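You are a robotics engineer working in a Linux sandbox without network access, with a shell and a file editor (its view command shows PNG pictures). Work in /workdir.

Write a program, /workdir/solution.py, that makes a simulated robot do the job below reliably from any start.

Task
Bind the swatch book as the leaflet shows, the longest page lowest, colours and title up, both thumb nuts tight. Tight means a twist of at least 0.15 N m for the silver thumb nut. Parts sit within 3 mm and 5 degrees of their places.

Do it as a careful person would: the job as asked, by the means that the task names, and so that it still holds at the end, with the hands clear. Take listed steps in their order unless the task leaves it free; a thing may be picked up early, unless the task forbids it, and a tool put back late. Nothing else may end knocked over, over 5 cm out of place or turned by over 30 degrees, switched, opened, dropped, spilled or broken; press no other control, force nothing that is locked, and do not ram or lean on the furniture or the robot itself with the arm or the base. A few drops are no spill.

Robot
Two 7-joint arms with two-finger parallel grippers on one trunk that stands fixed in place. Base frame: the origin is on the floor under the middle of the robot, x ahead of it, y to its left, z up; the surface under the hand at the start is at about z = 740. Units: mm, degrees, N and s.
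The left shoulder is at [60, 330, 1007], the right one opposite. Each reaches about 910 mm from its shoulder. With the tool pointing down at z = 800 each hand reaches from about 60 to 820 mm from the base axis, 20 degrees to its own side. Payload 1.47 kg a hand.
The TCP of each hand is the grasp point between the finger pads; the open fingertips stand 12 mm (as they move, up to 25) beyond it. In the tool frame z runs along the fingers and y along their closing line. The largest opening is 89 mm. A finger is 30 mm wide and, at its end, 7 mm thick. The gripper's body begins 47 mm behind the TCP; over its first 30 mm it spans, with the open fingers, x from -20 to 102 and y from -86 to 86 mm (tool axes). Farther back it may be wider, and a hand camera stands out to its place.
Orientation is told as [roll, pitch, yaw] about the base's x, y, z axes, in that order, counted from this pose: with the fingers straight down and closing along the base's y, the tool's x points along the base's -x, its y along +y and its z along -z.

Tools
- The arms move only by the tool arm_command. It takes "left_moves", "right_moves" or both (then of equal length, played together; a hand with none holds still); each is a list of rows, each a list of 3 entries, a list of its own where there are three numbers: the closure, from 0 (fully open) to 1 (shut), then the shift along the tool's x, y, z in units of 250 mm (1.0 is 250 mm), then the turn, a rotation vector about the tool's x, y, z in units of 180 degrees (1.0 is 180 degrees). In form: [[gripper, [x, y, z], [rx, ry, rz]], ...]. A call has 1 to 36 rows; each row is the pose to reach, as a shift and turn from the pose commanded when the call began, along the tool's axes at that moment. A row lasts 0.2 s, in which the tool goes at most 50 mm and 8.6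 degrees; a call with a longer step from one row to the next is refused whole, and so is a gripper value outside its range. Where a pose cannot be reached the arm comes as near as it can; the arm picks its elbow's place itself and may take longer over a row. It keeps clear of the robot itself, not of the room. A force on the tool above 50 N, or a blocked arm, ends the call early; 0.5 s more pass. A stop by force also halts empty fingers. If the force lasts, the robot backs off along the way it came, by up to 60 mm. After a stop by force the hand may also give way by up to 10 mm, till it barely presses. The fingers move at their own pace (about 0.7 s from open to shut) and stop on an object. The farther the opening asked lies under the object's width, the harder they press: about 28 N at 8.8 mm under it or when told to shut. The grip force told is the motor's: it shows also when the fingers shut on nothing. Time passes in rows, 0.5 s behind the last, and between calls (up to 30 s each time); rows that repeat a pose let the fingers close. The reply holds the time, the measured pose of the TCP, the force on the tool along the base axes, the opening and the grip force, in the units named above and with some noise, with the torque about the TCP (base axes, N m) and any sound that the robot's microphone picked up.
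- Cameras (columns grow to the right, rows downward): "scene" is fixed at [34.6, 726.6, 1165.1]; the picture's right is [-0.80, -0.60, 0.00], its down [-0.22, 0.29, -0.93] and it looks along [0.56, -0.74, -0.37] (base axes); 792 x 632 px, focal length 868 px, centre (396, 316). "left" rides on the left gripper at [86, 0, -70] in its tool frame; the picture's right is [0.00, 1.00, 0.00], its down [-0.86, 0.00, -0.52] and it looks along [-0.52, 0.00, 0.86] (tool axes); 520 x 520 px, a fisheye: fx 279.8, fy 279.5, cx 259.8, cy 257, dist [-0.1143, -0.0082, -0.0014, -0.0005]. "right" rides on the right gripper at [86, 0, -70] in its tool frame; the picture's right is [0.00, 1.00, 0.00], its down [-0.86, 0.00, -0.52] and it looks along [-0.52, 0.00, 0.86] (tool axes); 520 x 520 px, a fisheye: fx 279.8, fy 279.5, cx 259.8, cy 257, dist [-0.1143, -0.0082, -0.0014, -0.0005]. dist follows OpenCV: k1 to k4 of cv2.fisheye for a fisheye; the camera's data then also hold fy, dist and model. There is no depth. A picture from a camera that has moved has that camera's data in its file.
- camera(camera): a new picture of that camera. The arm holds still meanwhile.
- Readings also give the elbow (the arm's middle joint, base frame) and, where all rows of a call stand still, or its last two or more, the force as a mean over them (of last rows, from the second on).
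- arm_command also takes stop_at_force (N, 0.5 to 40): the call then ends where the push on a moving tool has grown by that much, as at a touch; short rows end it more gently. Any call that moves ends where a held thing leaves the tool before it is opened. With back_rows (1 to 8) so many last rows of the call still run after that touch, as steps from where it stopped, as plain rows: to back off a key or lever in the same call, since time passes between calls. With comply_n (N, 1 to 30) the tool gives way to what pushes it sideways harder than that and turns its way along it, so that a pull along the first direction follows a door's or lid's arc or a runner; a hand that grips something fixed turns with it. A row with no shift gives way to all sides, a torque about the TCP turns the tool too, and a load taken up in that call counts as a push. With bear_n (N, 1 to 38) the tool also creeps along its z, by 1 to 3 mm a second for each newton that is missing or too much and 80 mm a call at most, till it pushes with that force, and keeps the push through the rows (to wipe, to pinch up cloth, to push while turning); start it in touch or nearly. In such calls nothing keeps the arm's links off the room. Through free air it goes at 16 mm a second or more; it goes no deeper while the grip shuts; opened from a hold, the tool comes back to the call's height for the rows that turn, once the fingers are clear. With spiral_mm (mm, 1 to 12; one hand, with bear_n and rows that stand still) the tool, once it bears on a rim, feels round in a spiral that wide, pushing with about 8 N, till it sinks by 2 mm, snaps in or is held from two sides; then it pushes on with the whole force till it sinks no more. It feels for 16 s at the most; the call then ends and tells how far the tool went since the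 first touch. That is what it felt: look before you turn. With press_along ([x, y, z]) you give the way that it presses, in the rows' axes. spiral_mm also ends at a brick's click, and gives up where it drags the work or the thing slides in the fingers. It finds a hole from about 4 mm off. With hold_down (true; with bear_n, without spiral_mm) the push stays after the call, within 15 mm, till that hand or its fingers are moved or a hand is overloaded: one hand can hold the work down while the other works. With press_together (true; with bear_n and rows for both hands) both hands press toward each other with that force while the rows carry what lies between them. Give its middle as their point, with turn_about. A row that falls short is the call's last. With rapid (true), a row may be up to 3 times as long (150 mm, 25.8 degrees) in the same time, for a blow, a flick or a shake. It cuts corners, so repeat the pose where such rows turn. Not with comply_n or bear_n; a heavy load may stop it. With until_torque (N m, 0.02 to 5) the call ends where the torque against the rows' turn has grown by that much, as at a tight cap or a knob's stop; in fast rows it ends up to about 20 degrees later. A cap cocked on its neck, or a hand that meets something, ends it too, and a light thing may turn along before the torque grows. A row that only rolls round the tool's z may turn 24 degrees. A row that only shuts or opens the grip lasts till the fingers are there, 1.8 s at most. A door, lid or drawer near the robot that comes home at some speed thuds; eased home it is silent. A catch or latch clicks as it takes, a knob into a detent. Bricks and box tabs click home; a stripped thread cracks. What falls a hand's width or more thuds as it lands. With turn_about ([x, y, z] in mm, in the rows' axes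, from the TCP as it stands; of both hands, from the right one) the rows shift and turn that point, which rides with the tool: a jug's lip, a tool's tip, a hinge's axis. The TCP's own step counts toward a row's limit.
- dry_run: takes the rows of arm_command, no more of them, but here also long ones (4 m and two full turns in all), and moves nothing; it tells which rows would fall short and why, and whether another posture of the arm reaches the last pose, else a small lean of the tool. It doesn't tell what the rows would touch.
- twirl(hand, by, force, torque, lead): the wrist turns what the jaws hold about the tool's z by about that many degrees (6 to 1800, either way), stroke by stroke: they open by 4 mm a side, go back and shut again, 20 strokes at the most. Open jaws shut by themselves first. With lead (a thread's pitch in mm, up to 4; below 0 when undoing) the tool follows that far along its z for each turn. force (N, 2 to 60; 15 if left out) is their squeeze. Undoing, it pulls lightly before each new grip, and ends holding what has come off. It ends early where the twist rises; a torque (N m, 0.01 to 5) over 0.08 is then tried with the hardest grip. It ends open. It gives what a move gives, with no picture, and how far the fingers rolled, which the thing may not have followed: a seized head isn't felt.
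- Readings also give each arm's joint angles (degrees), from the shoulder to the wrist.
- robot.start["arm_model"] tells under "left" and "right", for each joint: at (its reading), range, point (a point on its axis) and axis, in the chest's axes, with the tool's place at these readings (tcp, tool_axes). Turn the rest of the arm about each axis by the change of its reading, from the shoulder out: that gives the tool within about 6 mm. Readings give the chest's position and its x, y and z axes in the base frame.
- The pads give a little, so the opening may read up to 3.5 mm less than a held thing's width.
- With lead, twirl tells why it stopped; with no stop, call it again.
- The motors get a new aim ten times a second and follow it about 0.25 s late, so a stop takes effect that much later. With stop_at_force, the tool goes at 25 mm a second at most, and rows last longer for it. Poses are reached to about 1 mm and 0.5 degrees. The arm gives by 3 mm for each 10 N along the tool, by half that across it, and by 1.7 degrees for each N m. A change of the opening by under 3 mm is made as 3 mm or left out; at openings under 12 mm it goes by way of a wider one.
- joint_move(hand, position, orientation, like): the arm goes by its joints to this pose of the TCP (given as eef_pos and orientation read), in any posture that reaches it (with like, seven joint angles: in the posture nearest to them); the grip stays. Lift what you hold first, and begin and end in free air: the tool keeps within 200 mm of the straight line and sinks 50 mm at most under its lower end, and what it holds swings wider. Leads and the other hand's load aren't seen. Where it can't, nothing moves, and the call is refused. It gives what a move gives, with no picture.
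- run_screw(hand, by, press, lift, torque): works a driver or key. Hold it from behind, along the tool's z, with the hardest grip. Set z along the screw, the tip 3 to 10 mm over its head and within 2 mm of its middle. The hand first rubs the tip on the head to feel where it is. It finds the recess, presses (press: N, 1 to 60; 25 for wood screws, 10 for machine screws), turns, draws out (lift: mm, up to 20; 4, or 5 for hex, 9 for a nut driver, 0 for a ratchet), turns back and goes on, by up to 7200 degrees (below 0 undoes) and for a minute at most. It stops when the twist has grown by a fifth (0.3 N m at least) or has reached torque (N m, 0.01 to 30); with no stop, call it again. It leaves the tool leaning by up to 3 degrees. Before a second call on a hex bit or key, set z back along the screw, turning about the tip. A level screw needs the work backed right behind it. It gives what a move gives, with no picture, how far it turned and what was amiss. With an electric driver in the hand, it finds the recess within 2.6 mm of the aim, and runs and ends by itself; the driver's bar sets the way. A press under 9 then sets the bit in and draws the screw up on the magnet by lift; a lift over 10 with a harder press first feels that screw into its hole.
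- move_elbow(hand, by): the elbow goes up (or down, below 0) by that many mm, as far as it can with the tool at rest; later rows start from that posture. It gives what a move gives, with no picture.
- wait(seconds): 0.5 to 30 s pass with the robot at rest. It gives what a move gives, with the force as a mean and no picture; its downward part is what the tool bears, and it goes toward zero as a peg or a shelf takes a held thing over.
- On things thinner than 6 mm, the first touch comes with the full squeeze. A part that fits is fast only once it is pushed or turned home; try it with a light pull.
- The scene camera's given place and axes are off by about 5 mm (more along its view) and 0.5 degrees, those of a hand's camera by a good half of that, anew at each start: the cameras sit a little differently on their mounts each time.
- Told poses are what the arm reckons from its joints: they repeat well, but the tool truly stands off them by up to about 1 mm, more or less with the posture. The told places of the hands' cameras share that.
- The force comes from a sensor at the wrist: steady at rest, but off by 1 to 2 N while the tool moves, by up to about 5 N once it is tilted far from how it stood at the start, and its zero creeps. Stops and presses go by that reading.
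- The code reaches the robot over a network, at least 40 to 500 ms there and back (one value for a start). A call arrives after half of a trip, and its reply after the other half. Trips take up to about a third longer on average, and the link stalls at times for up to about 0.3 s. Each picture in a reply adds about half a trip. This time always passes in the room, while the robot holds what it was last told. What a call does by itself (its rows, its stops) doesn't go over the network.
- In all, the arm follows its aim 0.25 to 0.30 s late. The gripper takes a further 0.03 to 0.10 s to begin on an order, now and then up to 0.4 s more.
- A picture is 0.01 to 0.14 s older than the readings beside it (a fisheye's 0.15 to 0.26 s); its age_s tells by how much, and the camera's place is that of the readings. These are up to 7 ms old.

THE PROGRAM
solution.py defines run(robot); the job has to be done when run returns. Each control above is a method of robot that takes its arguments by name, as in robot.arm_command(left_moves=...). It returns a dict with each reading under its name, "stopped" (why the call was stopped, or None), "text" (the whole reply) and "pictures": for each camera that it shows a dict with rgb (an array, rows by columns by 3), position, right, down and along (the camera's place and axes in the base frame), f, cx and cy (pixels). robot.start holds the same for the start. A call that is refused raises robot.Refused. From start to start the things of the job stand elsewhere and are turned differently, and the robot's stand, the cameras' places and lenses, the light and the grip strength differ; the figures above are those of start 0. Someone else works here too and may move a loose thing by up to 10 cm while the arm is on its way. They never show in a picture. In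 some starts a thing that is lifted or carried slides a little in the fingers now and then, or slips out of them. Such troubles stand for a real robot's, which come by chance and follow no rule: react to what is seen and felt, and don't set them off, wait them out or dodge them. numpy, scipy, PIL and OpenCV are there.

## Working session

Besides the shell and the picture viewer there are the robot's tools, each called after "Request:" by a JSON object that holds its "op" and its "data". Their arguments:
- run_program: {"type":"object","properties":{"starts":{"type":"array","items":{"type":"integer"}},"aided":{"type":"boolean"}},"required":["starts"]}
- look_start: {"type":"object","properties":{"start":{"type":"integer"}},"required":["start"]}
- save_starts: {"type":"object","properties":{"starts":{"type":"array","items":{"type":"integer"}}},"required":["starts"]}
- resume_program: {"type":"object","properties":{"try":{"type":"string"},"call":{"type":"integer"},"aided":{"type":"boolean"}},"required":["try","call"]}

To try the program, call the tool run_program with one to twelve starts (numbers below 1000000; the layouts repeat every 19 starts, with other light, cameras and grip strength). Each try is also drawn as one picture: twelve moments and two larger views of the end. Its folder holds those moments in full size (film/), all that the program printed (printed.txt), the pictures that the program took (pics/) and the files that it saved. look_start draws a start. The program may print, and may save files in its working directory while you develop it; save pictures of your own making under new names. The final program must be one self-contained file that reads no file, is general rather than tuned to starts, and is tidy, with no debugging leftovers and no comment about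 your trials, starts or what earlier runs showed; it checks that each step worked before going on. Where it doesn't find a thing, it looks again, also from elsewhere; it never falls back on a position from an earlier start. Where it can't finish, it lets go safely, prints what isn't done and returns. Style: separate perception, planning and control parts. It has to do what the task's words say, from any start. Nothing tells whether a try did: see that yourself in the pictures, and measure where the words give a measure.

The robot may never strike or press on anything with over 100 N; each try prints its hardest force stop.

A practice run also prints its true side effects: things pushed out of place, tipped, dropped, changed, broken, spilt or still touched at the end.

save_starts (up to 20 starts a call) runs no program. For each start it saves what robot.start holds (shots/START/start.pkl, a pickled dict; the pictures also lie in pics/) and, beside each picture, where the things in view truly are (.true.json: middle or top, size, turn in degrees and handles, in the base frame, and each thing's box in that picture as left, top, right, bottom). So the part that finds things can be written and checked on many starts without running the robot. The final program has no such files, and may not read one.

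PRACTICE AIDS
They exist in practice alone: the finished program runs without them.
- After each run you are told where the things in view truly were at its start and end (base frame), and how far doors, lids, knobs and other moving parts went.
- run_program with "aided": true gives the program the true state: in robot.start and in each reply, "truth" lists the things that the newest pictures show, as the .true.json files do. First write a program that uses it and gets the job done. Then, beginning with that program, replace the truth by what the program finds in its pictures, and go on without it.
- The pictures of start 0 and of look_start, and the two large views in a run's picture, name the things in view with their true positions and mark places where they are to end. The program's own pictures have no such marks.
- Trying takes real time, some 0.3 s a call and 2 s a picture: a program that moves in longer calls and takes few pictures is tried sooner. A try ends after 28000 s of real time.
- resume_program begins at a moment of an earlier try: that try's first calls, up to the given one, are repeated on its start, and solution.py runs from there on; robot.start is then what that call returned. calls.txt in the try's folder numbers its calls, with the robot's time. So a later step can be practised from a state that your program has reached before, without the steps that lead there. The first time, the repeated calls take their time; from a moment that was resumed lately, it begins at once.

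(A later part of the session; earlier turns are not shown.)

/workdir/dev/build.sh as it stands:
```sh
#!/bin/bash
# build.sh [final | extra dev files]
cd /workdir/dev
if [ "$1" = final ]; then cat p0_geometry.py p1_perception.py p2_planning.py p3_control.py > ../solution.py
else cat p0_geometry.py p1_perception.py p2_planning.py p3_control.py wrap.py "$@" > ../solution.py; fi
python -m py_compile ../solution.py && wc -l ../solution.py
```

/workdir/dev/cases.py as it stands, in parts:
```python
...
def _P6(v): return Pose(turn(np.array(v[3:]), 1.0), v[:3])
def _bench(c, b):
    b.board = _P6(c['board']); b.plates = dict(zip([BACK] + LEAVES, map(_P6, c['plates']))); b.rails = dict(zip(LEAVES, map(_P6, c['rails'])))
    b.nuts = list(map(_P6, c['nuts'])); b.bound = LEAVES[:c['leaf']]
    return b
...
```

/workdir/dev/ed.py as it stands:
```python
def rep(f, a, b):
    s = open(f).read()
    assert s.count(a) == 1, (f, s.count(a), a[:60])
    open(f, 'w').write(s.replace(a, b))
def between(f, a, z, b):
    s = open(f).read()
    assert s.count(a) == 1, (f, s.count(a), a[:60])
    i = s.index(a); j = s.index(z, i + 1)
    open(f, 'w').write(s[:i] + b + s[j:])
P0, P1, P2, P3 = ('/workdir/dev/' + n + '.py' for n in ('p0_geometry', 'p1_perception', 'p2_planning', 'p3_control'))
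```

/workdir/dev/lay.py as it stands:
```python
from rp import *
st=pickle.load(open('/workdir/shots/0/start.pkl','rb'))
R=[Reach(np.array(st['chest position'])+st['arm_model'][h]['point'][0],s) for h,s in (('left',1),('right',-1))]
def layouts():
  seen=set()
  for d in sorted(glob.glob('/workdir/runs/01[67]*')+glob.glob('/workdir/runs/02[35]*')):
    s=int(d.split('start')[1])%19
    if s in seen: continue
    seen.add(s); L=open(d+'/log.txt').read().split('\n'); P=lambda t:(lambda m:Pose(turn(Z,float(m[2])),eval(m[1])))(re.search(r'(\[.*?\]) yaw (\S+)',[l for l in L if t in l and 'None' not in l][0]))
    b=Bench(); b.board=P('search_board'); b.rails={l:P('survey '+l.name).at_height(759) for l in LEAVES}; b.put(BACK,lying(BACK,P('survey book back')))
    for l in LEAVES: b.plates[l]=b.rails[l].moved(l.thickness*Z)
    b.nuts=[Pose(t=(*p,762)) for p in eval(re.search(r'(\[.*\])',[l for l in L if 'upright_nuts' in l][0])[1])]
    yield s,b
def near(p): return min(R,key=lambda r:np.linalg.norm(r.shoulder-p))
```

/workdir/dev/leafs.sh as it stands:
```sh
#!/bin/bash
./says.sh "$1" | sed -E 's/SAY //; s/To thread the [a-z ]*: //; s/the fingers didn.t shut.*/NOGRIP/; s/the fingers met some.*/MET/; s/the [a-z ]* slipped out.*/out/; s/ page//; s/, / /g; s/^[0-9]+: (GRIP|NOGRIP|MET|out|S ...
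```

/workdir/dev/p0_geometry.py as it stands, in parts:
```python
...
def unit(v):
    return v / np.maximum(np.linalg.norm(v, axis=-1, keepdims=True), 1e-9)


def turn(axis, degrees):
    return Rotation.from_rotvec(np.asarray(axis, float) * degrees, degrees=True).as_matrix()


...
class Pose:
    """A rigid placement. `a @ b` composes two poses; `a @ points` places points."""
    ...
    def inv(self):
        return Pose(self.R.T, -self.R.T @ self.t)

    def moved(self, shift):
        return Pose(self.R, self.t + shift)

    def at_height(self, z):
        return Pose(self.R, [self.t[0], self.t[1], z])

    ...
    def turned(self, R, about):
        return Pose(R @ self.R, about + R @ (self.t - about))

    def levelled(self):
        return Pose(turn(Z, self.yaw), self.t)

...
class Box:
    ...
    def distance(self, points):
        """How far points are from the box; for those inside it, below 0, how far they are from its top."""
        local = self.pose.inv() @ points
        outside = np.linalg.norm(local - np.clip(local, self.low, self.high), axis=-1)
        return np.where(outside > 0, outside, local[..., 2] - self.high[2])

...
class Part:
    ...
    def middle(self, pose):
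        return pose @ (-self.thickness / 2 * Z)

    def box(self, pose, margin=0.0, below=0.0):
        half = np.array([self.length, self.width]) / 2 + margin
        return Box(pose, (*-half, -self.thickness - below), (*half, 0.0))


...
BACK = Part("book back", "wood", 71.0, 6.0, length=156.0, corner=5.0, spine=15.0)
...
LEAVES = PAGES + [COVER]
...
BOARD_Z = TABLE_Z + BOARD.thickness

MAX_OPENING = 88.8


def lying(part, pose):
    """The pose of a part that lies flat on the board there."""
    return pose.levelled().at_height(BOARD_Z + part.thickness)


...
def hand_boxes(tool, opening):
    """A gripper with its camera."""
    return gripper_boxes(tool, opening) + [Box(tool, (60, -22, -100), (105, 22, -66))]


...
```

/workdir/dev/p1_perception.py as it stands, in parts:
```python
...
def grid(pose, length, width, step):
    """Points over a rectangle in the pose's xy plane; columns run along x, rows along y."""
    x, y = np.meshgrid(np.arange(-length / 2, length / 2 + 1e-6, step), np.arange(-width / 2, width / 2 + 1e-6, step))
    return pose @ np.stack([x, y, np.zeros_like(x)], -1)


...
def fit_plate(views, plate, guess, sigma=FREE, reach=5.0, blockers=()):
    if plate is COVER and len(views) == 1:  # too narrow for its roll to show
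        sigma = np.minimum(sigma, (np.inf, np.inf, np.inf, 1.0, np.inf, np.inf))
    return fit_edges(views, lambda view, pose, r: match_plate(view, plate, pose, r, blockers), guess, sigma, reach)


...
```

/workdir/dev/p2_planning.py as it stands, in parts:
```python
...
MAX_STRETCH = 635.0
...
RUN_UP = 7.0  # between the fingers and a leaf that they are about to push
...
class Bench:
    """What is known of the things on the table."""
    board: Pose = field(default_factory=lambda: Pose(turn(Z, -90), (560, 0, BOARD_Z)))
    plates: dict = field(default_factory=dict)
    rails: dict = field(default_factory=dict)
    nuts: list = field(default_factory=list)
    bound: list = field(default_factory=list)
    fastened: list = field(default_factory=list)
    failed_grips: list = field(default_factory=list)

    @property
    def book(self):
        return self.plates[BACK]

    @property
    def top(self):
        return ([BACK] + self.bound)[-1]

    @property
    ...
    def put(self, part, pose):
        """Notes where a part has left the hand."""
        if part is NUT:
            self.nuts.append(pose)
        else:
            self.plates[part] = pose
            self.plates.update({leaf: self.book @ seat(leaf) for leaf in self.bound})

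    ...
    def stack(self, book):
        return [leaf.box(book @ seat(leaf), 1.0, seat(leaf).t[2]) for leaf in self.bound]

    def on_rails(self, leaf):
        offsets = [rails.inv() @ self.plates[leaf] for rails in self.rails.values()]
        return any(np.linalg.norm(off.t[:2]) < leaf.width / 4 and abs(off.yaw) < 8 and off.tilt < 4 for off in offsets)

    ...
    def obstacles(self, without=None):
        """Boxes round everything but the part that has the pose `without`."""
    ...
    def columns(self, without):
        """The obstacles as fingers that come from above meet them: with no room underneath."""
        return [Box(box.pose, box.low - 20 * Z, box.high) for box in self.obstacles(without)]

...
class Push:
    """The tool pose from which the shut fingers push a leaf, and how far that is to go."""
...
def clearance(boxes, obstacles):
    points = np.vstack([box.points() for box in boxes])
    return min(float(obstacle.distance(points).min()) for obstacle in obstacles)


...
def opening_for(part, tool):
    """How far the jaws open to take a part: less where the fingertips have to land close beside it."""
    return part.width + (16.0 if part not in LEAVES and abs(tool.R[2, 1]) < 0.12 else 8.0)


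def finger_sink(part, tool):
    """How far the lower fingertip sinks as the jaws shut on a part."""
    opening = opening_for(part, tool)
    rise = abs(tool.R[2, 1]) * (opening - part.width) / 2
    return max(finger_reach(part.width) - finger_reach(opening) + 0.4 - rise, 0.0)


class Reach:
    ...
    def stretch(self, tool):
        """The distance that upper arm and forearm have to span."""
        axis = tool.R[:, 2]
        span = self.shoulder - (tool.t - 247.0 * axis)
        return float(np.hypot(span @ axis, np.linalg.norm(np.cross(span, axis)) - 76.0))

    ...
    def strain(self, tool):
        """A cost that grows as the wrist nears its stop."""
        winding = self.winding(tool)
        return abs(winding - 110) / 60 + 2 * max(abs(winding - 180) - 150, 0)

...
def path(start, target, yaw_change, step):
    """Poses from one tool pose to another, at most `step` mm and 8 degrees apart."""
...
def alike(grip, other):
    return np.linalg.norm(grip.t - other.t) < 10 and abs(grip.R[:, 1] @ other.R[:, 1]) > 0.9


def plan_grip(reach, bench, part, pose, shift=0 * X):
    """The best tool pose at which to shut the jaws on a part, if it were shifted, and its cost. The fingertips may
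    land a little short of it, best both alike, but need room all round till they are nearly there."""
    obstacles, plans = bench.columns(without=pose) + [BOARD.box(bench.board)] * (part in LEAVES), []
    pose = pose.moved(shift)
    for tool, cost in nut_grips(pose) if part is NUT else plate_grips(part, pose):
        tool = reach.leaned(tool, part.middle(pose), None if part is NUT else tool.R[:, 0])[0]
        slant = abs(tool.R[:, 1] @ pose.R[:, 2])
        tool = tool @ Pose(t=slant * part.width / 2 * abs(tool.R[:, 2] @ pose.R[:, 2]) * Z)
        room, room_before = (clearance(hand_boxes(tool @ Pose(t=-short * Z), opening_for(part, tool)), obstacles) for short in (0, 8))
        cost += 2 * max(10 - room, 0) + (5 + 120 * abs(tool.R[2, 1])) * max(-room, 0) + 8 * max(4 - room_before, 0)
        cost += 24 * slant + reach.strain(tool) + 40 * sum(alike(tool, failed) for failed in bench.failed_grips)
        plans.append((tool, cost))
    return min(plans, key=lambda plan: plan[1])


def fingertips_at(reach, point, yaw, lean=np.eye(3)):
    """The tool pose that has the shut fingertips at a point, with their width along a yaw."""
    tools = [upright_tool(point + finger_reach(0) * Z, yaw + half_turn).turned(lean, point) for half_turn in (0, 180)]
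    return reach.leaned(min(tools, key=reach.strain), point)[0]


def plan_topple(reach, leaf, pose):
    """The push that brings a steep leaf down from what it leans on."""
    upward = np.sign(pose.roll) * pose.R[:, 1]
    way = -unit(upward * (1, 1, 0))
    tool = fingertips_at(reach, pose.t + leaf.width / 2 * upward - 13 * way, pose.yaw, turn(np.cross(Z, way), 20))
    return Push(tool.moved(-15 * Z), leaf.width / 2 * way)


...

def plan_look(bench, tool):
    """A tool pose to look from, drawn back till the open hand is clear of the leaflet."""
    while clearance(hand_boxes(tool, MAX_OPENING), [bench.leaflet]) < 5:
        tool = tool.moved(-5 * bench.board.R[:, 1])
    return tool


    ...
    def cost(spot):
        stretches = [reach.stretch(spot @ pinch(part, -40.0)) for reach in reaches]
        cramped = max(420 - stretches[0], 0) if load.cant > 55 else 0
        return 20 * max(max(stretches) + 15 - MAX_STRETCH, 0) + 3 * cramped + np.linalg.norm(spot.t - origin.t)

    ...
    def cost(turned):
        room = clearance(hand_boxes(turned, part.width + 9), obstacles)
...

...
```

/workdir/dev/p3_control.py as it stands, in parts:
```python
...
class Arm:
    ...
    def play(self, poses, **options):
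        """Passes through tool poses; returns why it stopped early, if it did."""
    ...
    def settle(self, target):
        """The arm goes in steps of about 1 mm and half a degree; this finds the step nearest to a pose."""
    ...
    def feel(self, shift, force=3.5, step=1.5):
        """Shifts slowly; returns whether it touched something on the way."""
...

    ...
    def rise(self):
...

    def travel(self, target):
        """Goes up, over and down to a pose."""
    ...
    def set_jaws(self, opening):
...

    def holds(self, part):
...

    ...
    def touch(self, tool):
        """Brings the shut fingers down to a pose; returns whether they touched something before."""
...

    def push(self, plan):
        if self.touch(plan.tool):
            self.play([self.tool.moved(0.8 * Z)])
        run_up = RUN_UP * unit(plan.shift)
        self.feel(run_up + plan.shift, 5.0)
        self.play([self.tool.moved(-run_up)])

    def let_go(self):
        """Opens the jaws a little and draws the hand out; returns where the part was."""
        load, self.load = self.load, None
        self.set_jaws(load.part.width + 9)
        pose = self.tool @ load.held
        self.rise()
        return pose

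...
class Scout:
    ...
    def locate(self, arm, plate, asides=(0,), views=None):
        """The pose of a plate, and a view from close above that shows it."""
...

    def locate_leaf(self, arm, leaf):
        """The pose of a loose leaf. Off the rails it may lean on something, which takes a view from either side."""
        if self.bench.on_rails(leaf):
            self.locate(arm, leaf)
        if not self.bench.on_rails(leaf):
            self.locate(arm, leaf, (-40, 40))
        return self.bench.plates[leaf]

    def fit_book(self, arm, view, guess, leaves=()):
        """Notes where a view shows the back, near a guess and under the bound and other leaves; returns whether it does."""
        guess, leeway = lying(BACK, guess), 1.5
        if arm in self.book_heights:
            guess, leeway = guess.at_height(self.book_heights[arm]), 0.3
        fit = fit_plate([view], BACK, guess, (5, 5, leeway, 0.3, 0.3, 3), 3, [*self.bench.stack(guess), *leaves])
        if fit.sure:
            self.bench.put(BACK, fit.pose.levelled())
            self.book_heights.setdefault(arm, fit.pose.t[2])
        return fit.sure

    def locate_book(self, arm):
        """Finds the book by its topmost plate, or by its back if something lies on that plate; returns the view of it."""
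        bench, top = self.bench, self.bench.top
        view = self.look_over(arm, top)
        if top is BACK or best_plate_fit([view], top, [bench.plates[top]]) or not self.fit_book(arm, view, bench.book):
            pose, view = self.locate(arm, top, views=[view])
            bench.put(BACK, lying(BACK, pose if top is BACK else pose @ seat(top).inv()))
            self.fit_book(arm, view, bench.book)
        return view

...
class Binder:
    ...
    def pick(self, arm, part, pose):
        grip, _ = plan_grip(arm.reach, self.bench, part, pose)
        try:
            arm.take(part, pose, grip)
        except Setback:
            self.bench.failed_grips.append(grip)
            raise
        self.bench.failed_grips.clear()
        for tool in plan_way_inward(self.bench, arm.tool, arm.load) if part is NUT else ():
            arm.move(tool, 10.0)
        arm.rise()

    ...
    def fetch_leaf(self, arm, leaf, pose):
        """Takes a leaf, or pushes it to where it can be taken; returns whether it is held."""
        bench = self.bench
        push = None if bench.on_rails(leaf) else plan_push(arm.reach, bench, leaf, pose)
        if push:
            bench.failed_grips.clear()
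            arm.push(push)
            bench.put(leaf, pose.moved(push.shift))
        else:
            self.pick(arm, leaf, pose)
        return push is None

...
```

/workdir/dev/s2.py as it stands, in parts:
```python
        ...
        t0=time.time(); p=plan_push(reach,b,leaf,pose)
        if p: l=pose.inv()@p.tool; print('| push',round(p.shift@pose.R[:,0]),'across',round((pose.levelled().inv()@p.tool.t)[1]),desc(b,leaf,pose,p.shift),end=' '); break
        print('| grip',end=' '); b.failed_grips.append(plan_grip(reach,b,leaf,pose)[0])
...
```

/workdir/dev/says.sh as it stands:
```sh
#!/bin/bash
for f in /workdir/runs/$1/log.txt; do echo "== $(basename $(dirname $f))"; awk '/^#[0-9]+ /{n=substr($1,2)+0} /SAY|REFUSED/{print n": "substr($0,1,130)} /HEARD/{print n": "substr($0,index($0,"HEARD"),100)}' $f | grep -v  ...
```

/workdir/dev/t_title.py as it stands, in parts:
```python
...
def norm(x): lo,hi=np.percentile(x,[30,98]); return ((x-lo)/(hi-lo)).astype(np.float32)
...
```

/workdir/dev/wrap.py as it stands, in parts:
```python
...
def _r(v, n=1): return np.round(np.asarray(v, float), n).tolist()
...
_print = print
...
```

```bash
cd /workdir/dev && cat > a.py <<'E'
from ed import *
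between(P2,'def plan_topple','def plan_look','''def topples(reach, leaf, pose):
    """The ways to push a steep leaf off what it leans on, each with its cost."""
    upward = np.sign(pose.roll) * pose.R[:, 1]
    way = -unit(upward * (1, 1, 0))
    behind, lean = pose.t + leaf.width / 2 * upward - (RUN_UP + FINGERTIP) * way, turn(np.cross(Z, way), 20)
    for along, depth in product(range(-60, 61, 20), (5, 10, 15)):
        tool = fingertips_at(reach, behind + along * pose.R[:, 0] - depth * Z, pose.yaw, lean)
        yield Push(tool, leaf.width / 2 * way), abs(along) / 2 - depth


def slides(reach, leaf, pose, shift):
    """The ways to shift a leaf lengthwise by a push on its end, each with its cost."""
    way, half = unit(shift), leaf.width / 2
    end = -np.sign(way @ pose.R[:, 0]) * leaf.length / 2
    for across, depth in product(np.linspace(-half - 6, half + 6, 9), (4, 7)):
        top = (pose @ [(end, np.clip(across + side, -half, half), 0) for side in (-10, 10)])[:, 2].max()
        tip = Pose(t=pose @ (end, across, 0) - (RUN_UP + FINGERTIP) * way).at_height(max(top - depth, BOARD_Z))
        yield Push(fingertips_at(reach, tip.t, pose.yaw + 90), shift), abs(across) / 3 + np.linalg.norm(shift) / 5 - depth


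def push_risk(reach, bench, leaf, pose, push):
    """A cost for what the fingers or the leaf would meet in a push, and for having tried it before."""
    end = push.tool.moved(push.shift + RUN_UP * unit(push.shift))
    swept = [box for tool in [push.tool] + path(push.tool, end, 0.0, 15.0) for box in hand_boxes(tool, 0)]
    room = clearance(swept, bench.columns(without=pose))
    body = grid(Pose(pose.R, leaf.middle(pose)), leaf.length, leaf.width, 4.0)
    rammed = sum(box.distance(body + push.shift).min() < 0 < box.distance(body).min() for box in bench.obstacles(without=pose))
    return (np.interp(room, (-10, 0, 3), (400, 30, 0)) + 50 * rammed + 2 * max(reach.stretch(end) - MAX_STRETCH, 0)
            + 50 * sum(alike(push.tool, other) for other in bench.pushed_from))


def plan_push(reach, bench, leaf, pose):
    """The push that a fallen leaf needs before it can be taken, or None."""
    steep = abs(pose.roll) > 24
    pushes = list(topples(reach, leaf, pose)) if steep else []
    for shift in np.outer((-65, -50, -35, -20, 20, 35, 50, 65), pose.levelled().R[:, 0]):
        _, grip_cost = plan_grip(reach, bench, leaf, pose, shift)
        pushes += [(push, cost + grip_cost) for push, cost in slides(reach, leaf, pose, shift)]
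    costs = [cost + push_risk(reach, bench, leaf, pose, push) for push, cost in pushes]
    _, grip_cost = plan_grip(reach, bench, leaf, pose)
    return pushes[np.argmin(costs)][0] if min(costs) < grip_cost + 60 * (len(bench.failed_grips) + steep - 1) else None


''')
rep(P2,'''        cost += 24 * slant + reach.strain(tool) + 40 * sum(alike(tool, failed) for failed in bench.failed_grips)
        plans.append((tool, cost))''','''        cost += 24 * slant + 500 * max(slant - 0.36, 0) * (part in LEAVES) + reach.strain(tool)
        plans.append((tool, cost + 40 * sum(alike(tool, failed) for failed in bench.failed_grips)))''')
rep(P2,'''    failed_grips: list = field(default_factory=list)
''','''    failed_grips: list = field(default_factory=list)
    pushed_from: list = field(default_factory=list)
''')
rep(P0,'MAX_OPENING = 88.8\n','MAX_OPENING, FINGERTIP = 88.8, 7.0\n')
between(P3,'    def push(self','    def let_go','''    def push(self, plan):
        """Pushes with the shut fingers, at the planned height or just clear of what they feel under them."""
        self.touch(plan.tool.moved(-6 * Z))
        self.play([self.tool.at_height(max(plan.tool.t[2], self.tool.t[2] + 1.2))])
        run_up = RUN_UP * unit(plan.shift)
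        self.feel(run_up + plan.shift, 5.0)
        self.play([self.tool.moved(-run_up)])

''')
rep(P3,'''        self.bench.failed_grips.clear()
        for tool''','''        self.bench.failed_grips.clear()
        self.bench.pushed_from.clear()
        for tool''')
rep(P3,'''            arm.push(push)
''','''            bench.pushed_from.append(push.tool)
            arm.push(push)
''')
between(P3,'    def locate_leaf','    def locate_book','''    def locate_leaf(self, arm, leaf):
        """The pose of a loose leaf. Off the rails it may lean on something, which takes a view from either side,
        and may have nudged the book."""
        bench = self.bench
        if bench.on_rails(leaf):
            self.locate(arm, leaf)
        if not bench.on_rails(leaf):
            pose, view = self.locate(arm, leaf, (-40, 40))
            self.fit_book(arm, view, bench.book, [leaf.box(pose)], 8.0)
        return bench.plates[leaf]

    def fit_book(self, arm, view, guess, leaves=(), reach=3.0):
        """Notes where a view shows the back, near a guess and under the bound and other leaves; returns whether it does."""
        guess, leeway = lying(BACK, guess), 1.5
        if arm in self.book_heights:
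            guess, leeway = guess.at_height(self.book_heights[arm]), 0.3
        fit = fit_plate([view], BACK, guess, (5, 5, leeway, 0.3, 0.3, 3), reach, [*self.bench.stack(guess), *leaves])
        if fit.sure:
            self.bench.put(BACK, fit.pose.levelled())
            self.book_heights.setdefault(arm, fit.pose.t[2])
        return fit.sure

''')
E
python a.py && sed -i "s/^CASES=\[/CASES=[('037_start0',526),('037_start5',589),('037_start5',513),('037_start7',486),('037_start20',97),('037_start11',101),('037_start0',109),('037_start20',641),('037_start0',429),/" cases.py && python cases.py && sed -i "s/print('| push',round(p.shift@pose.R\[:,0\]),'across',round((pose.levelled().inv()@p.tool.t)\[1\])/print('| push',(p.shift@pose.levelled().R)[:2].round(),'at',(pose.levelled().inv()@(p.tool@(0,0,24))).round()/" s2.py && python s2.py
```

```text
037_start0 526 black [58. 45.  6.] r -47 al 45 sl 47 c 259 | push [ 0. 13.] at [ 60. -23.  -5.] al 45 sl 47 c 259 2.8s
037_start5 589 black [64. 46.  6.] r -39 al 36 sl 39 c 200 | push [ 0. 13.] at [ 40. -25.  -6.] al 36 sl 39 c 200 2.8s
037_start5 513 black [13. 44.  6.] r -50 al 81 sl 50 c 370 | push [ 0. 13.] at [ -0. -23.   5.] al 81 sl 50 c 369 2.6s
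037_start7 486 pink [ -6. -18.   8.] r 19 al 0 sl 19 c 189 | push [-65.   0.] at [89.  6.  1.] al -27 sl 19 c 44 2.2s
037_start20 97 blue [-12.  35.  16.] r -44 al 0 sl 44 c 235 | push [ 0. 29.] at [ -0. -35.   6.] al 27 sl 37 c 227 2.8s
037_start11 101 blue [-13.  53.   0.] r -7 al 0 sl 0 c 104 | grip | push [50. -0.] at [-89.   9.  -6.] al 63 sl 7 c 66 2.4s
037_start0 109 blue [-12.  -6.  15.] r 27 al 0 sl 27 c 92 | push [ -0. -29.] at [ 0. 40. -2.] al 0 sl 27 c 93 2.4s
037_start20 641 black [135. -56.   4.] r -32 al -9 sl 32 c 139 | push [-0. 13.] at [-20. -25.  -8.] al -9 sl 32 c 139 2.6s
037_start0 429 pink [-11. -22.   7.] r 18 al -0 sl 0 c 108 | grip | grip 2.4s
033_start2 142 blue [-117.   77.    4.] r 13 al 9 sl 13 c 40 | grip | push [20.  0.] at [-89.  -0.  -4.] al -0 sl 13 c 46 2.4s
033_start0 252 teal [ 31. -30.   5.] r 17 al 72 sl 17 c 88 | grip | push [-65.  -0.] at [ 89. -30. -11.] al -63 sl 17 c 78 2.3s
033_start0 308 teal [ 31. -58.  -1.] r 7 al 72 sl 7 c 91 | grip | push [20. -0.] at [-89.   0.  -5.] al 63 sl 7 c 75 2.5s
033_start15 193 teal [14. 49.  2.] r -14 al 81 sl 14 c 137 | push [50. -0.] at [-89.   8.  -6.] al 36 sl 14 c 70 2.4s
033_start15 258 teal [15. 56. -0.] r -7 al 0 sl 0 c 146 | push [50.  0.] at [-89.   0.  -6.] al 36 sl 7 c 65 2.4s
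033_start20 490 black [10. 47.  1.] r -17 al -0 sl 17 c 315 | push [-65.  -0.] at [89.  9. -7.] al -63 sl 17 c 85 2.5s
033_start5 597 black [ 13. -42.   3.] r 18 al 81 sl 18 c 180 | push [-50.  -0.] at [ 89. -14.  -9.] al -63 sl 18 c 64 2.3s
033_start5 678 black [ 13. -45.  -1.] r 7 al 81 sl 7 c 134 | grip | push [65.  0.] at [-89. -15.  -5.] al 27 sl 7 c 65 2.3s
033_start7 232 teal [12. 49.  1.] r -13 al 0 sl 13 c 186 | push [35.  0.] at [-89.   8.  -7.] al 54 sl 13 c 77 2.2s
033_start7 336 teal [10. 65. -3.] r -1 al -0 sl 1 c 170 | push [65.  0.] at [-89.   0.  -3.] al 27 sl 1 c 62 1.4s
027_start15 166 teal [ 86. -39.   4.] r 19 al 18 sl 19 c 70 | grip | push [20.  0.] at [-89. -22. -10.] al -9 sl 19 c 98 2.5s
027_start17 501 teal [168. -70.   4.] r -16 al -36 sl 16 c 65 | grip | push [-35.  -0.] at [89.  0. -4.] al -18 sl 16 c 46 2.4s
027_start7 177 teal [147. -63.   4.] r -20 al -45 sl 20 c 80 | grip | push [-35.  -0.] at [89. 15. -9.] al -9 sl 20 c 103 2.2s
027_start5 150 blue [-19.  52.   1.] r -7 al 9 sl 0 c 91 | grip | push [-35.   0.] at [89.  9. -7.] al -45 sl 7 c 56 2.3s
```

```bash
cd /workdir/dev && ./build.sh x_leaf.py
```

```text
2014 ../solution.py
```

Request:
{"op": "run_program", "data": {"starts": [0,3,5,7,11,20], "aided": true}}

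```text
start 0: the program ran to its end; ended at 905 s after 533 calls; force stops 0; side effects: none; picture: runs/038_start0/film.png
truly, at the start (base frame, mm): blue swatch page middle [612.0, 275.0, 760.0], turned -80.0 degrees; teal swatch page middle [512.0, -142.0, 760.0], turned -85.0 degrees; orange swatch page middle [601.0, -130.0, 760.0], turned -81.0 degrees; pink swatch page middle [523.0, 263.0, 760.0], turned -84.0 degrees; black book cover middle [680.0, -119.0, 761.0], turned -83.0 degrees; silver thumb nut middle [671.0, 306.0, 755.0], turned -129.0 degrees; silver thumb nut middle [395.0, 175.0, 748.0], turned 153.0 degrees; swatch book back middle [576.0, 68.0, 763.0], turned -82.0 degrees; grey project board middle [569.0, 67.0, 749.0], turned -82.0 degrees
truly, at the end (base frame, mm): blue swatch page middle [580.0, 68.0, 755.0], turned -82.0 degrees; teal swatch page middle [583.0, 69.0, 758.0], turned -82.0 degrees; orange swatch page middle [588.0, 69.0, 761.0], turned -82.0 degrees; pink swatch page middle [592.0, 69.0, 764.0], turned -82.0 degrees; black book cover middle [597.0, 70.0, 768.0], turned -82.0 degrees; silver thumb nut middle [671.0, 306.0, 755.0], turned -129.0 degrees; silver thumb nut middle [394.0, 175.0, 748.0], turned 153.0 degrees
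The swatch book is bound. [533 calls, 905.3 s, real 1119]

start 3: the program ran to its end; ended at 955 s after 624 calls; force stops 0; side effects: none; picture: runs/038_start3/film.png
truly, at the start (base frame, mm): blue swatch page middle [550.0, 139.0, 760.0], turned -95.0 degrees; teal swatch page middle [350.0, -241.0, 760.0], turned -100.0 degrees; orange swatch page middle [440.0, -251.0, 760.0], turned -96.0 degrees; pink swatch page middle [461.0, 149.0, 760.0], turned -99.0 degrees; black book cover middle [519.0, -260.0, 761.0], turned -98.0 degrees; silver thumb nut middle [432.0, 283.0, 755.0], turned -161.0 degrees; silver thumb nut middle [556.0, -90.0, 755.0], turned -152.0 degrees; swatch book back middle [464.0, -52.0, 763.0], turned -97.0 degrees; grey project board middle [458.0, -52.0, 749.0], turned -97.0 degrees
truly, at the end (base frame, mm): blue swatch page middle [471.0, -53.0, 755.0], turned -96.0 degrees; teal swatch page middle [475.0, -54.0, 758.0], turned -96.0 degrees; orange swatch page middle [479.0, -54.0, 761.0], turned -96.0 degrees; pink swatch page middle [483.0, -55.0, 764.0], turned -96.0 degrees; black book cover middle [487.0, -54.0, 768.0], turned -96.0 degrees; silver thumb nut middle [432.0, 283.0, 755.0], turned -161.0 degrees; silver thumb nut middle [556.0, -90.0, 755.0], turned -152.0 degrees
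The swatch book is bound. [624 calls, 954.7 s, real 1243]

start 5: the program ran to its end; ended at 1513 s after 776 calls; force stops 0; side effects: none; picture: runs/038_start5/film.png
truly, at the start (base frame, mm): blue swatch page middle [579.0, 269.0, 760.0], turned -81.0 degrees; teal swatch page middle [477.0, -148.0, 760.0], turned -86.0 degrees; orange swatch page middle [566.0, -136.0, 760.0], turned -82.0 degrees; pink swatch page middle [490.0, 257.0, 760.0], turned -85.0 degrees; black book cover middle [645.0, -126.0, 761.0], turned -84.0 degrees; silver thumb nut middle [411.0, 135.0, 755.0], turned 150.0 degrees; silver thumb nut middle [366.0, 211.0, 755.0], turned 165.0 degrees; swatch book back middle [542.0, 62.0, 763.0], turned -83.0 degrees; grey project board middle [535.0, 61.0, 749.0], turned -83.0 degrees
truly, at the end (base frame, mm): blue swatch page middle [547.0, 61.0, 755.0], turned -84.0 degrees; teal swatch page middle [551.0, 62.0, 758.0], turned -84.0 degrees; orange swatch page middle [555.0, 62.0, 761.0], turned -84.0 degrees; pink swatch page middle [559.0, 63.0, 764.0], turned -84.0 degrees; black book cover middle [611.0, 20.0, 750.0], turned -83.0 degrees; silver thumb nut middle [411.0, 135.0, 755.0], turned 150.0 degrees; silver thumb nut middle [366.0, 211.0, 755.0], turned 165.0 degrees; swatch book back middle [543.0, 61.0, 763.0], turned -84.0 degrees; grey project board middle [535.0, 61.0, 749.0], turned -83.0 degrees; swatch book leaflet middle [815.0, 12.0, 873.0], turned -80.0 degrees
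CAP
ed out of the fingers | orange page: the orange page slipped out of the fingers | pink page: the pink page slipped out of the fingers | pink page: the pink page slipped out of the fingers | cover: the cover slipped out of the fingers | cover: the cover slipped out of the fingers | cover: the cover can't be made out | cover: the leaflet is in the left hand's way | cover: the cover can't be made out [776 calls, 1511.8 s, real 2050]

start 7: the program ran to its end; ended at 952 s after 588 calls; force stops 0; side effects: none; picture: runs/038_start7/film.png
truly, at the start (base frame, mm): blue swatch page middle [534.0, 173.0, 760.0], turned -92.0 degrees; teal swatch page middle [348.0, -214.0, 760.0], turned -97.0 degrees; orange swatch page middle [438.0, -221.0, 760.0], turned -93.0 degrees; pink swatch page middle [444.0, 180.0, 760.0], turned -96.0 degrees; black book cover middle [518.0, -227.0, 761.0], turned -95.0 degrees; silver thumb nut middle [310.0, 245.0, 750.0], turned 119.0 degrees; silver thumb nut middle [308.0, -29.0, 755.0], turned -154.0 degrees; swatch book back middle [455.0, -21.0, 763.0], turned -94.0 degrees; grey project board middle [448.0, -21.0, 749.0], turned -94.0 degrees; swatch book leaflet middle [732.0, -78.0, 873.0], turned -96.0 degrees
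truly, at the end (base frame, mm): blue swatch page middle [468.0, -21.0, 755.0], turned -90.0 degrees; teal swatch page middle [472.0, -20.0, 758.0], turned -90.0 degrees; orange swatch page middle [476.0, -22.0, 761.0], turned -90.0 degrees; pink swatch page middle [481.0, -21.0, 764.0], turned -90.0 degrees; black book cover middle [484.0, -22.0, 768.0], turned -90.0 degrees; silver thumb nut middle [310.0, 245.0, 750.0], turned 119.0 degrees; silver thumb nut middle [308.0, -29.0, 755.0], turned -154.0 degrees
The swatch book is bound. [588 calls, 952.2 s, real 1209]

start 11: the program ran to its end; ended at 1038 s after 598 calls; force stops 0; side effects: none; picture: runs/038_start11/film.png
truly, at the start (base frame, mm): blue swatch page middle [716.0, 106.0, 760.0], turned -98.0 degrees; teal swatch page middle [496.0, -262.0, 760.0], turned -103.0 degrees; orange swatch page middle [584.0, -277.0, 760.0], turned -99.0 degrees; pink swatch page middle [628.0, 121.0, 760.0], turned -102.0 degrees; black book cover middle [663.0, -291.0, 761.0], turned -101.0 degrees; silver thumb nut middle [509.0, 9.0, 755.0], turned -111.0 degrees; silver thumb nut middle [756.0, -12.0, 755.0], turned 108.0 degrees; swatch book back middle [620.0, -81.0, 763.0], turned -100.0 degrees; grey project board middle [613.0, -79.0, 749.0], turned -100.0 degrees
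truly, at the end (base frame, mm): blue swatch page middle [626.0, -80.0, 755.0], turned -100.0 degrees; teal swatch page middle [630.0, -81.0, 758.0], turned -101.0 degrees; orange swatch page middle [634.0, -82.0, 761.0], turned -100.0 degrees; pink swatch page middle [638.0, -83.0, 764.0], turned -100.0 degrees; black book cover middle [643.0, -84.0, 768.0], turned -100.0 degrees; silver thumb nut middle [509.0, 9.0, 755.0], turned -111.0 degrees; silver thumb nut middle [756.0, -12.0, 755.0], turned 108.0 degrees; beech feed block middle [707.0, 697.0, 765.0], turned -97.0 degrees; black hand wheel middle [817.0, 663.0, 782.0], turned -110.0 degrees; black bearing clamp middle [701.0, 779.0, 748.0], turned -96.0 degrees; silver bearing block middle [709.0, 829.0, 759.0], turned -99.0 degrees
The swatch book is bound. [598 calls, 1038.3 s, real 1295]

start 20: the program ran to its end; ended at 1265 s after 631 calls; force stops 0; side effects: none; picture: runs/038_start20/film.png
truly, at the start (base frame, mm): blue swatch page middle [646.0, 297.0, 760.0], turned -75.0 degrees; teal swatch page middle [582.0, -128.0, 760.0], turned -80.0 degrees; orange swatch page middle [670.0, -108.0, 760.0], turned -76.0 degrees; pink swatch page middle [558.0, 277.0, 760.0], turned -79.0 degrees; black book cover middle [748.0, -90.0, 761.0], turned -78.0 degrees; silver thumb nut middle [682.0, 185.0, 755.0], turned -13.0 degrees; silver thumb nut middle [518.0, 216.0, 755.0], turned -160.0 degrees; swatch book back middle [628.0, 88.0, 763.0], turned -77.0 degrees; grey project board middle [621.0, 86.0, 749.0], turned -77.0 degrees
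truly, at the end (base frame, mm): blue swatch page middle [637.0, 89.0, 755.0], turned -76.0 degrees; teal swatch page middle [642.0, 89.0, 758.0], turned -76.0 degrees; orange swatch page middle [645.0, 92.0, 761.0], turned -76.0 degrees; pink swatch page middle [649.0, 91.0, 764.0], turned -76.0 degrees; black book cover middle [653.0, 93.0, 768.0], turned -76.0 degrees; silver thumb nut middle [681.0, 185.0, 755.0], turned -12.0 degrees; silver thumb nut middle [518.0, 216.0, 755.0], turned -160.0 degrees
The swatch book is bound. [631 calls, 1264.4 s, real 1631]
```

```bash
cd /workdir/dev && ./leafs.sh '038*' | grep -v -E '^  [a-z]+\|[^|]*\|(SHOVE[^|]*\|[^|]*\|)?GRIP [^|]*$' | cut -c1-330
```

```text
038_start0
038_start11
  orange|280 [11 -16 9] y-2 r-1 p0|GRIP 0 1 0|out|304 [12 -28 6] y-5 r18 p-1|GRIP 81 18 1|NOGRIP|327 [11 -32 4] y-3 r17 p-1|SHOVE 50 -3|342 [59 -38 3] y-0 r16 p0|GRIP 45 16 0|NOGRIP|361 [59 -41 3] y-1 r14 p-0|GRIP 63 14 0|out|383 [59 -44 2] y-4 r11 p-1|GRIP 45 11 1|NOGRIP|403 [59 -44 2] y-4 r11 p-1|GRIP 63 11 1
038_start20
  teal|224 [148 -65 5] y-5 r-21 p0|GRIP -54 21 0|out|254 [161 -83 7] y-12 r-2 p-8|GRIP 18 0 8
  cover|519 [11 41 7] y-0 r-54 p0|SHOVE 0 13|533 [12 43 8] y0 r-46 p1 err [1 0 1] -6|SHOVE 0 13|547 [12 47 2] y-0 r-20 p1 err [0 -1 1] 6|SHOVE -65 0|563 [-53 49 -1] y-0 r-3 p1 err [-1 -1 1] 3|GRIP -63 3 1
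038_start3
  teal|244 [38 -34 5] y-1 r16 p-0|GRIP 63 16 0|NOGRIP|263 [38 -37 2] y-1 r15 p0|GRIP 63 15 0|out|291 [39 -41 4] y-7 r11 p-1|GRIP 63 11 1
038_start5
  teal|193 [17 -10 6] y-1 r-1 p0|GRIP -9 1 0|out|213 [-12 -31 5] y0 r17 p0|SHOVE -35 0|229 [-47 -35 4] y1 r15 p0|GRIP -54 15 0|NOGRIP|249 [-47 -35 4] y1 r15 p-0|GRIP -72 15 0|out|269 [-54 -30 8] y3 r-0 p-2|GRIP -45 2 0
  cover|628: the cover can't be made out|647 [89 179 14] y2 r37 p4 err [121 -27 17] -143|SHOVE 1 -13|648: the leaflet is in the left hand's way|727: the cover can't be made out
038_start7
  teal|190 [149 -61 6] y-1 r-21 p0|GRIP -45 21 0|NOGRIP|209 [146 -66 4] y-5 r-16 p0|SHOVE -35 3|224 [110 -62 4] y-2 r-15 p0|GRIP -9 15 0
  teal|265 [13 4 19] y180 r-33 p-0|SHOVE 0 -25|280 [13 -7 6] y0 r0 p0|GRIP 0 0 0|out|306 [0 7 19] y-0 r31 p0|SHOVE 0 -25|331 [-1 8 6] y-0 r0 p0
```

```bash
cd /workdir/dev && sed -i "s/^CASES=\[/CASES=[('038_start3',244),('038_start7',190),/" cases.py && python cases.py && cat > x_step.py <<'E'

def _test(robot):
    b = Binder(robot); bench = b.bench
    c = min(_CASES, key=lambda c: np.linalg.norm(np.array(c['at']) - robot.start[c['hand'] + '_eef_pos']))
    _bench(c, bench); leaf = LEAVES[c['leaf']]; pose = bench.plates[leaf]
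    for arm, corr, gains in zip(b.arms, c['corr'], c['gains']):
        arm.correction, arm.gains = _P6(corr), np.array(gains, np.float32); b.scout.book_heights[arm] = 754.0
    arm = b.arms[c['hand'] == 'right']
    for lean, mode in ((0, 'stay'), (-1.2, 'stay'), (0, 'two'), (-1.2, 'half'), (0, 'half')) * 2:
        pose = b.scout.locate_leaf(arm, leaf)
        grip = plan_grip(arm.reach, bench, leaf, pose)[0]
        grip = grip.turned(turn(pose.R[:, 0], np.sign(pose.roll) * lean), grip.t - 20 * Z)
        opening = opening_for(leaf, grip); approach = grip @ Pose(t=-22 * Z); z = grip.R[:, 2]
        arm.set_jaws(opening); arm.travel(approach); arm.settle(approach)
        arm.feel(30 * z); out = [arm.tool.t[2]]
        real = np.sign(pose.roll) * np.degrees(arm.tool.R[2, 1]) * np.sign(arm.tool.R[:, 1] @ pose.R[:, 1])
        if mode == 'half': arm.play([arm.tool.moved(-finger_sink(leaf, grip) * z / 2)])
        if mode == 'two':
            arm.set_jaws(leaf.width + 1); arm.play([arm.tool.moved(-2 * z)]); arm.feel(5 * z, 2.0, 0.7)
        out += [arm.tool.t[2]]
        arm.set_jaws(leaf.width - 10); out += [arm.tool.t[2], arm.width, arm.force[2]]
        if arm.holds(leaf):
            low = arm.tool
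            arm.play(path(low, low.moved(12 * Z), 0, 6) + [low.moved(12 * Z)] * 4); out += [arm.width]; arm.feel(-14 * Z, 2.0)
        _print(lean, mode, round(pose.roll), round((pose.inv() @ grip).t[0]), round(real, 1), _r(out))
        arm.set_jaws(opening); arm.rise()
E
./build.sh x_cases.py x_step.py
```

```text
2008 ../solution.py
```

Request:
{"op": "resume_program", "data": {"try": "038_start3", "call": 244, "aided": true}}

```text
start 3: the program ran to its end; ended at 580 s after 161 calls; force stops 0; side effects: none; picture: runs/039_start3/film.png
truly, at the start (base frame, mm): blue swatch page middle [550.0, 139.0, 760.0], turned -95.0 degrees; teal swatch page middle [350.0, -241.0, 760.0], turned -100.0 degrees; orange swatch page middle [440.0, -251.0, 760.0], turned -96.0 degrees; pink swatch page middle [461.0, 149.0, 760.0], turned -99.0 degrees; black book cover middle [519.0, -260.0, 761.0], turned -98.0 degrees; silver thumb nut middle [432.0, 283.0, 755.0], turned -161.0 degrees; silver thumb nut middle [556.0, -90.0, 755.0], turned -152.0 degrees; swatch book back middle [464.0, -52.0, 763.0], turned -97.0 degrees; grey project board middle [458.0, -52.0, 749.0], turned -97.0 degrees
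truly, at the end (base frame, mm): blue swatch page middle [469.0, -53.0, 755.0], turned -97.0 degrees; teal swatch page middle [405.0, -80.0, 753.0], turned -97.0 degrees; orange swatch page middle [440.0, -251.0, 760.0], turned -96.0 degrees; pink swatch page middle [457.0, 149.0, 760.0], turned -95.0 degrees; black book cover middle [519.0, -260.0, 761.0], turned -98.0 degrees; silver thumb nut middle [432.0, 283.0, 755.0], turned -161.0 degrees; silver thumb nut middle [556.0, -90.0, 755.0], turned -152.0 degrees; swatch book back middle [464.0, -52.0, 763.0], turned -97.0 degrees; grey project board middle [458.0, -52.0, 749.0], turned -97.0 degrees; black hand wheel middle [620.0, 701.0, 782.0], turned -107.0 degrees; beech feed block middle [507.0, 729.0, 765.0], turned -94.0 degrees; swatch book leaflet middle [748.0, -49.0, 873.0], turned -99.0 degrees; black bearing clamp middle [497.0, 811.0, 748.0], turned -93.0 degrees; parts rest middle [630.0, 790.0, 751.0], turned -97.0 degrees; white bed plate middle [655.0, 813.0, 765.0], turned -7.0 degrees; silver bearing block middle [502.0, 860.0, 759.0], turned -96.0 degrees
0 stay 16 63 0.0 [769.2, 769.2, 770.9, 49.7, 4.2, 49.7]
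-1.2 stay 16 63 -1.6 [770.0, 770.0, 774.4, 43.2, 4.5]
0 two 15 63 -0.1 [769.5, 770.7, 777.1, 38.4, 7.9]
-1.2 half 13 63 -1.1 [769.9, 770.7, 775.1, 43.7, -0.5]
0 half 12 63 -0.1 [769.2, 770.4, 770.9, 50.4, 0.7, 50.4]
0 stay 11 63 0.0 [769.1, 769.1, 770.9, 50.4, 4.4, 50.4]
-1.2 stay 11 63 -1.5 [770.1, 770.1, 775.2, 42.8, -0.5]
0 two 8 63 0.0 [769.1, 770.7, 771.1, 50.8, 0.4, 50.8]
-1.2 half 8 63 -1.4 [770.0, 770.9, 774.3, 41.6, 5.1]
0 half 7 63 0.0 [769.4, 770.2, 770.7, 50.8, 0.3, 50.8]
 [161 calls, 580.4 s, real 693]
```

```bash
cd /workdir/dev && ls && grep -n "sink" p3_control.py | head -40
```

```text
a.py
b.py
bak
bak2
bak3
bak4
bak5
base.py
build.sh
cam.py
camstats.py
cases.py
corr.pkl
data.py
e1.py
e2.py
e3.py
e4.py
ed.py
fin.py
fitstat.py
lay.py
leafs.sh
lg.sh
mkres.py
nut3d.py
nutsets.pkl
nutsets.py
p0_geometry.py
p1_perception.py
p2_planning.py
p3_control.py
r.pkl
rp.py
s1.py
s2.py
s3.py
says.sh
sheet.py
t1.py
t2.py
t_cal.py
t_cal2.py
t_col.py
t_cov.py
t_lay.py
t_nut0.py
t_parts.py
t_search.py
t_sv.py
t_title.py
title.pkl
title.txt
wrap.py
x_base.py
x_cases.py
x_drop.py
x_fault.py
x_leaf.py
x_step.py
145:        """Pinches a part from above. The fingertips sink as they shut, so the hand first feels how deep they can go."""
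149:        sink, approach = finger_sink(part, grip), grip @ Pose(t=-22 * Z)
154:        self.feel((22 + sink) * grip.R[:, 2])
155:        short = sink - (grip.inv() @ self.tool.t)[2]
159:            sink -= np.clip(short, 0, sink / 2)
160:        self.play([self.tool.moved(-sink * grip.R[:, 2])])
```

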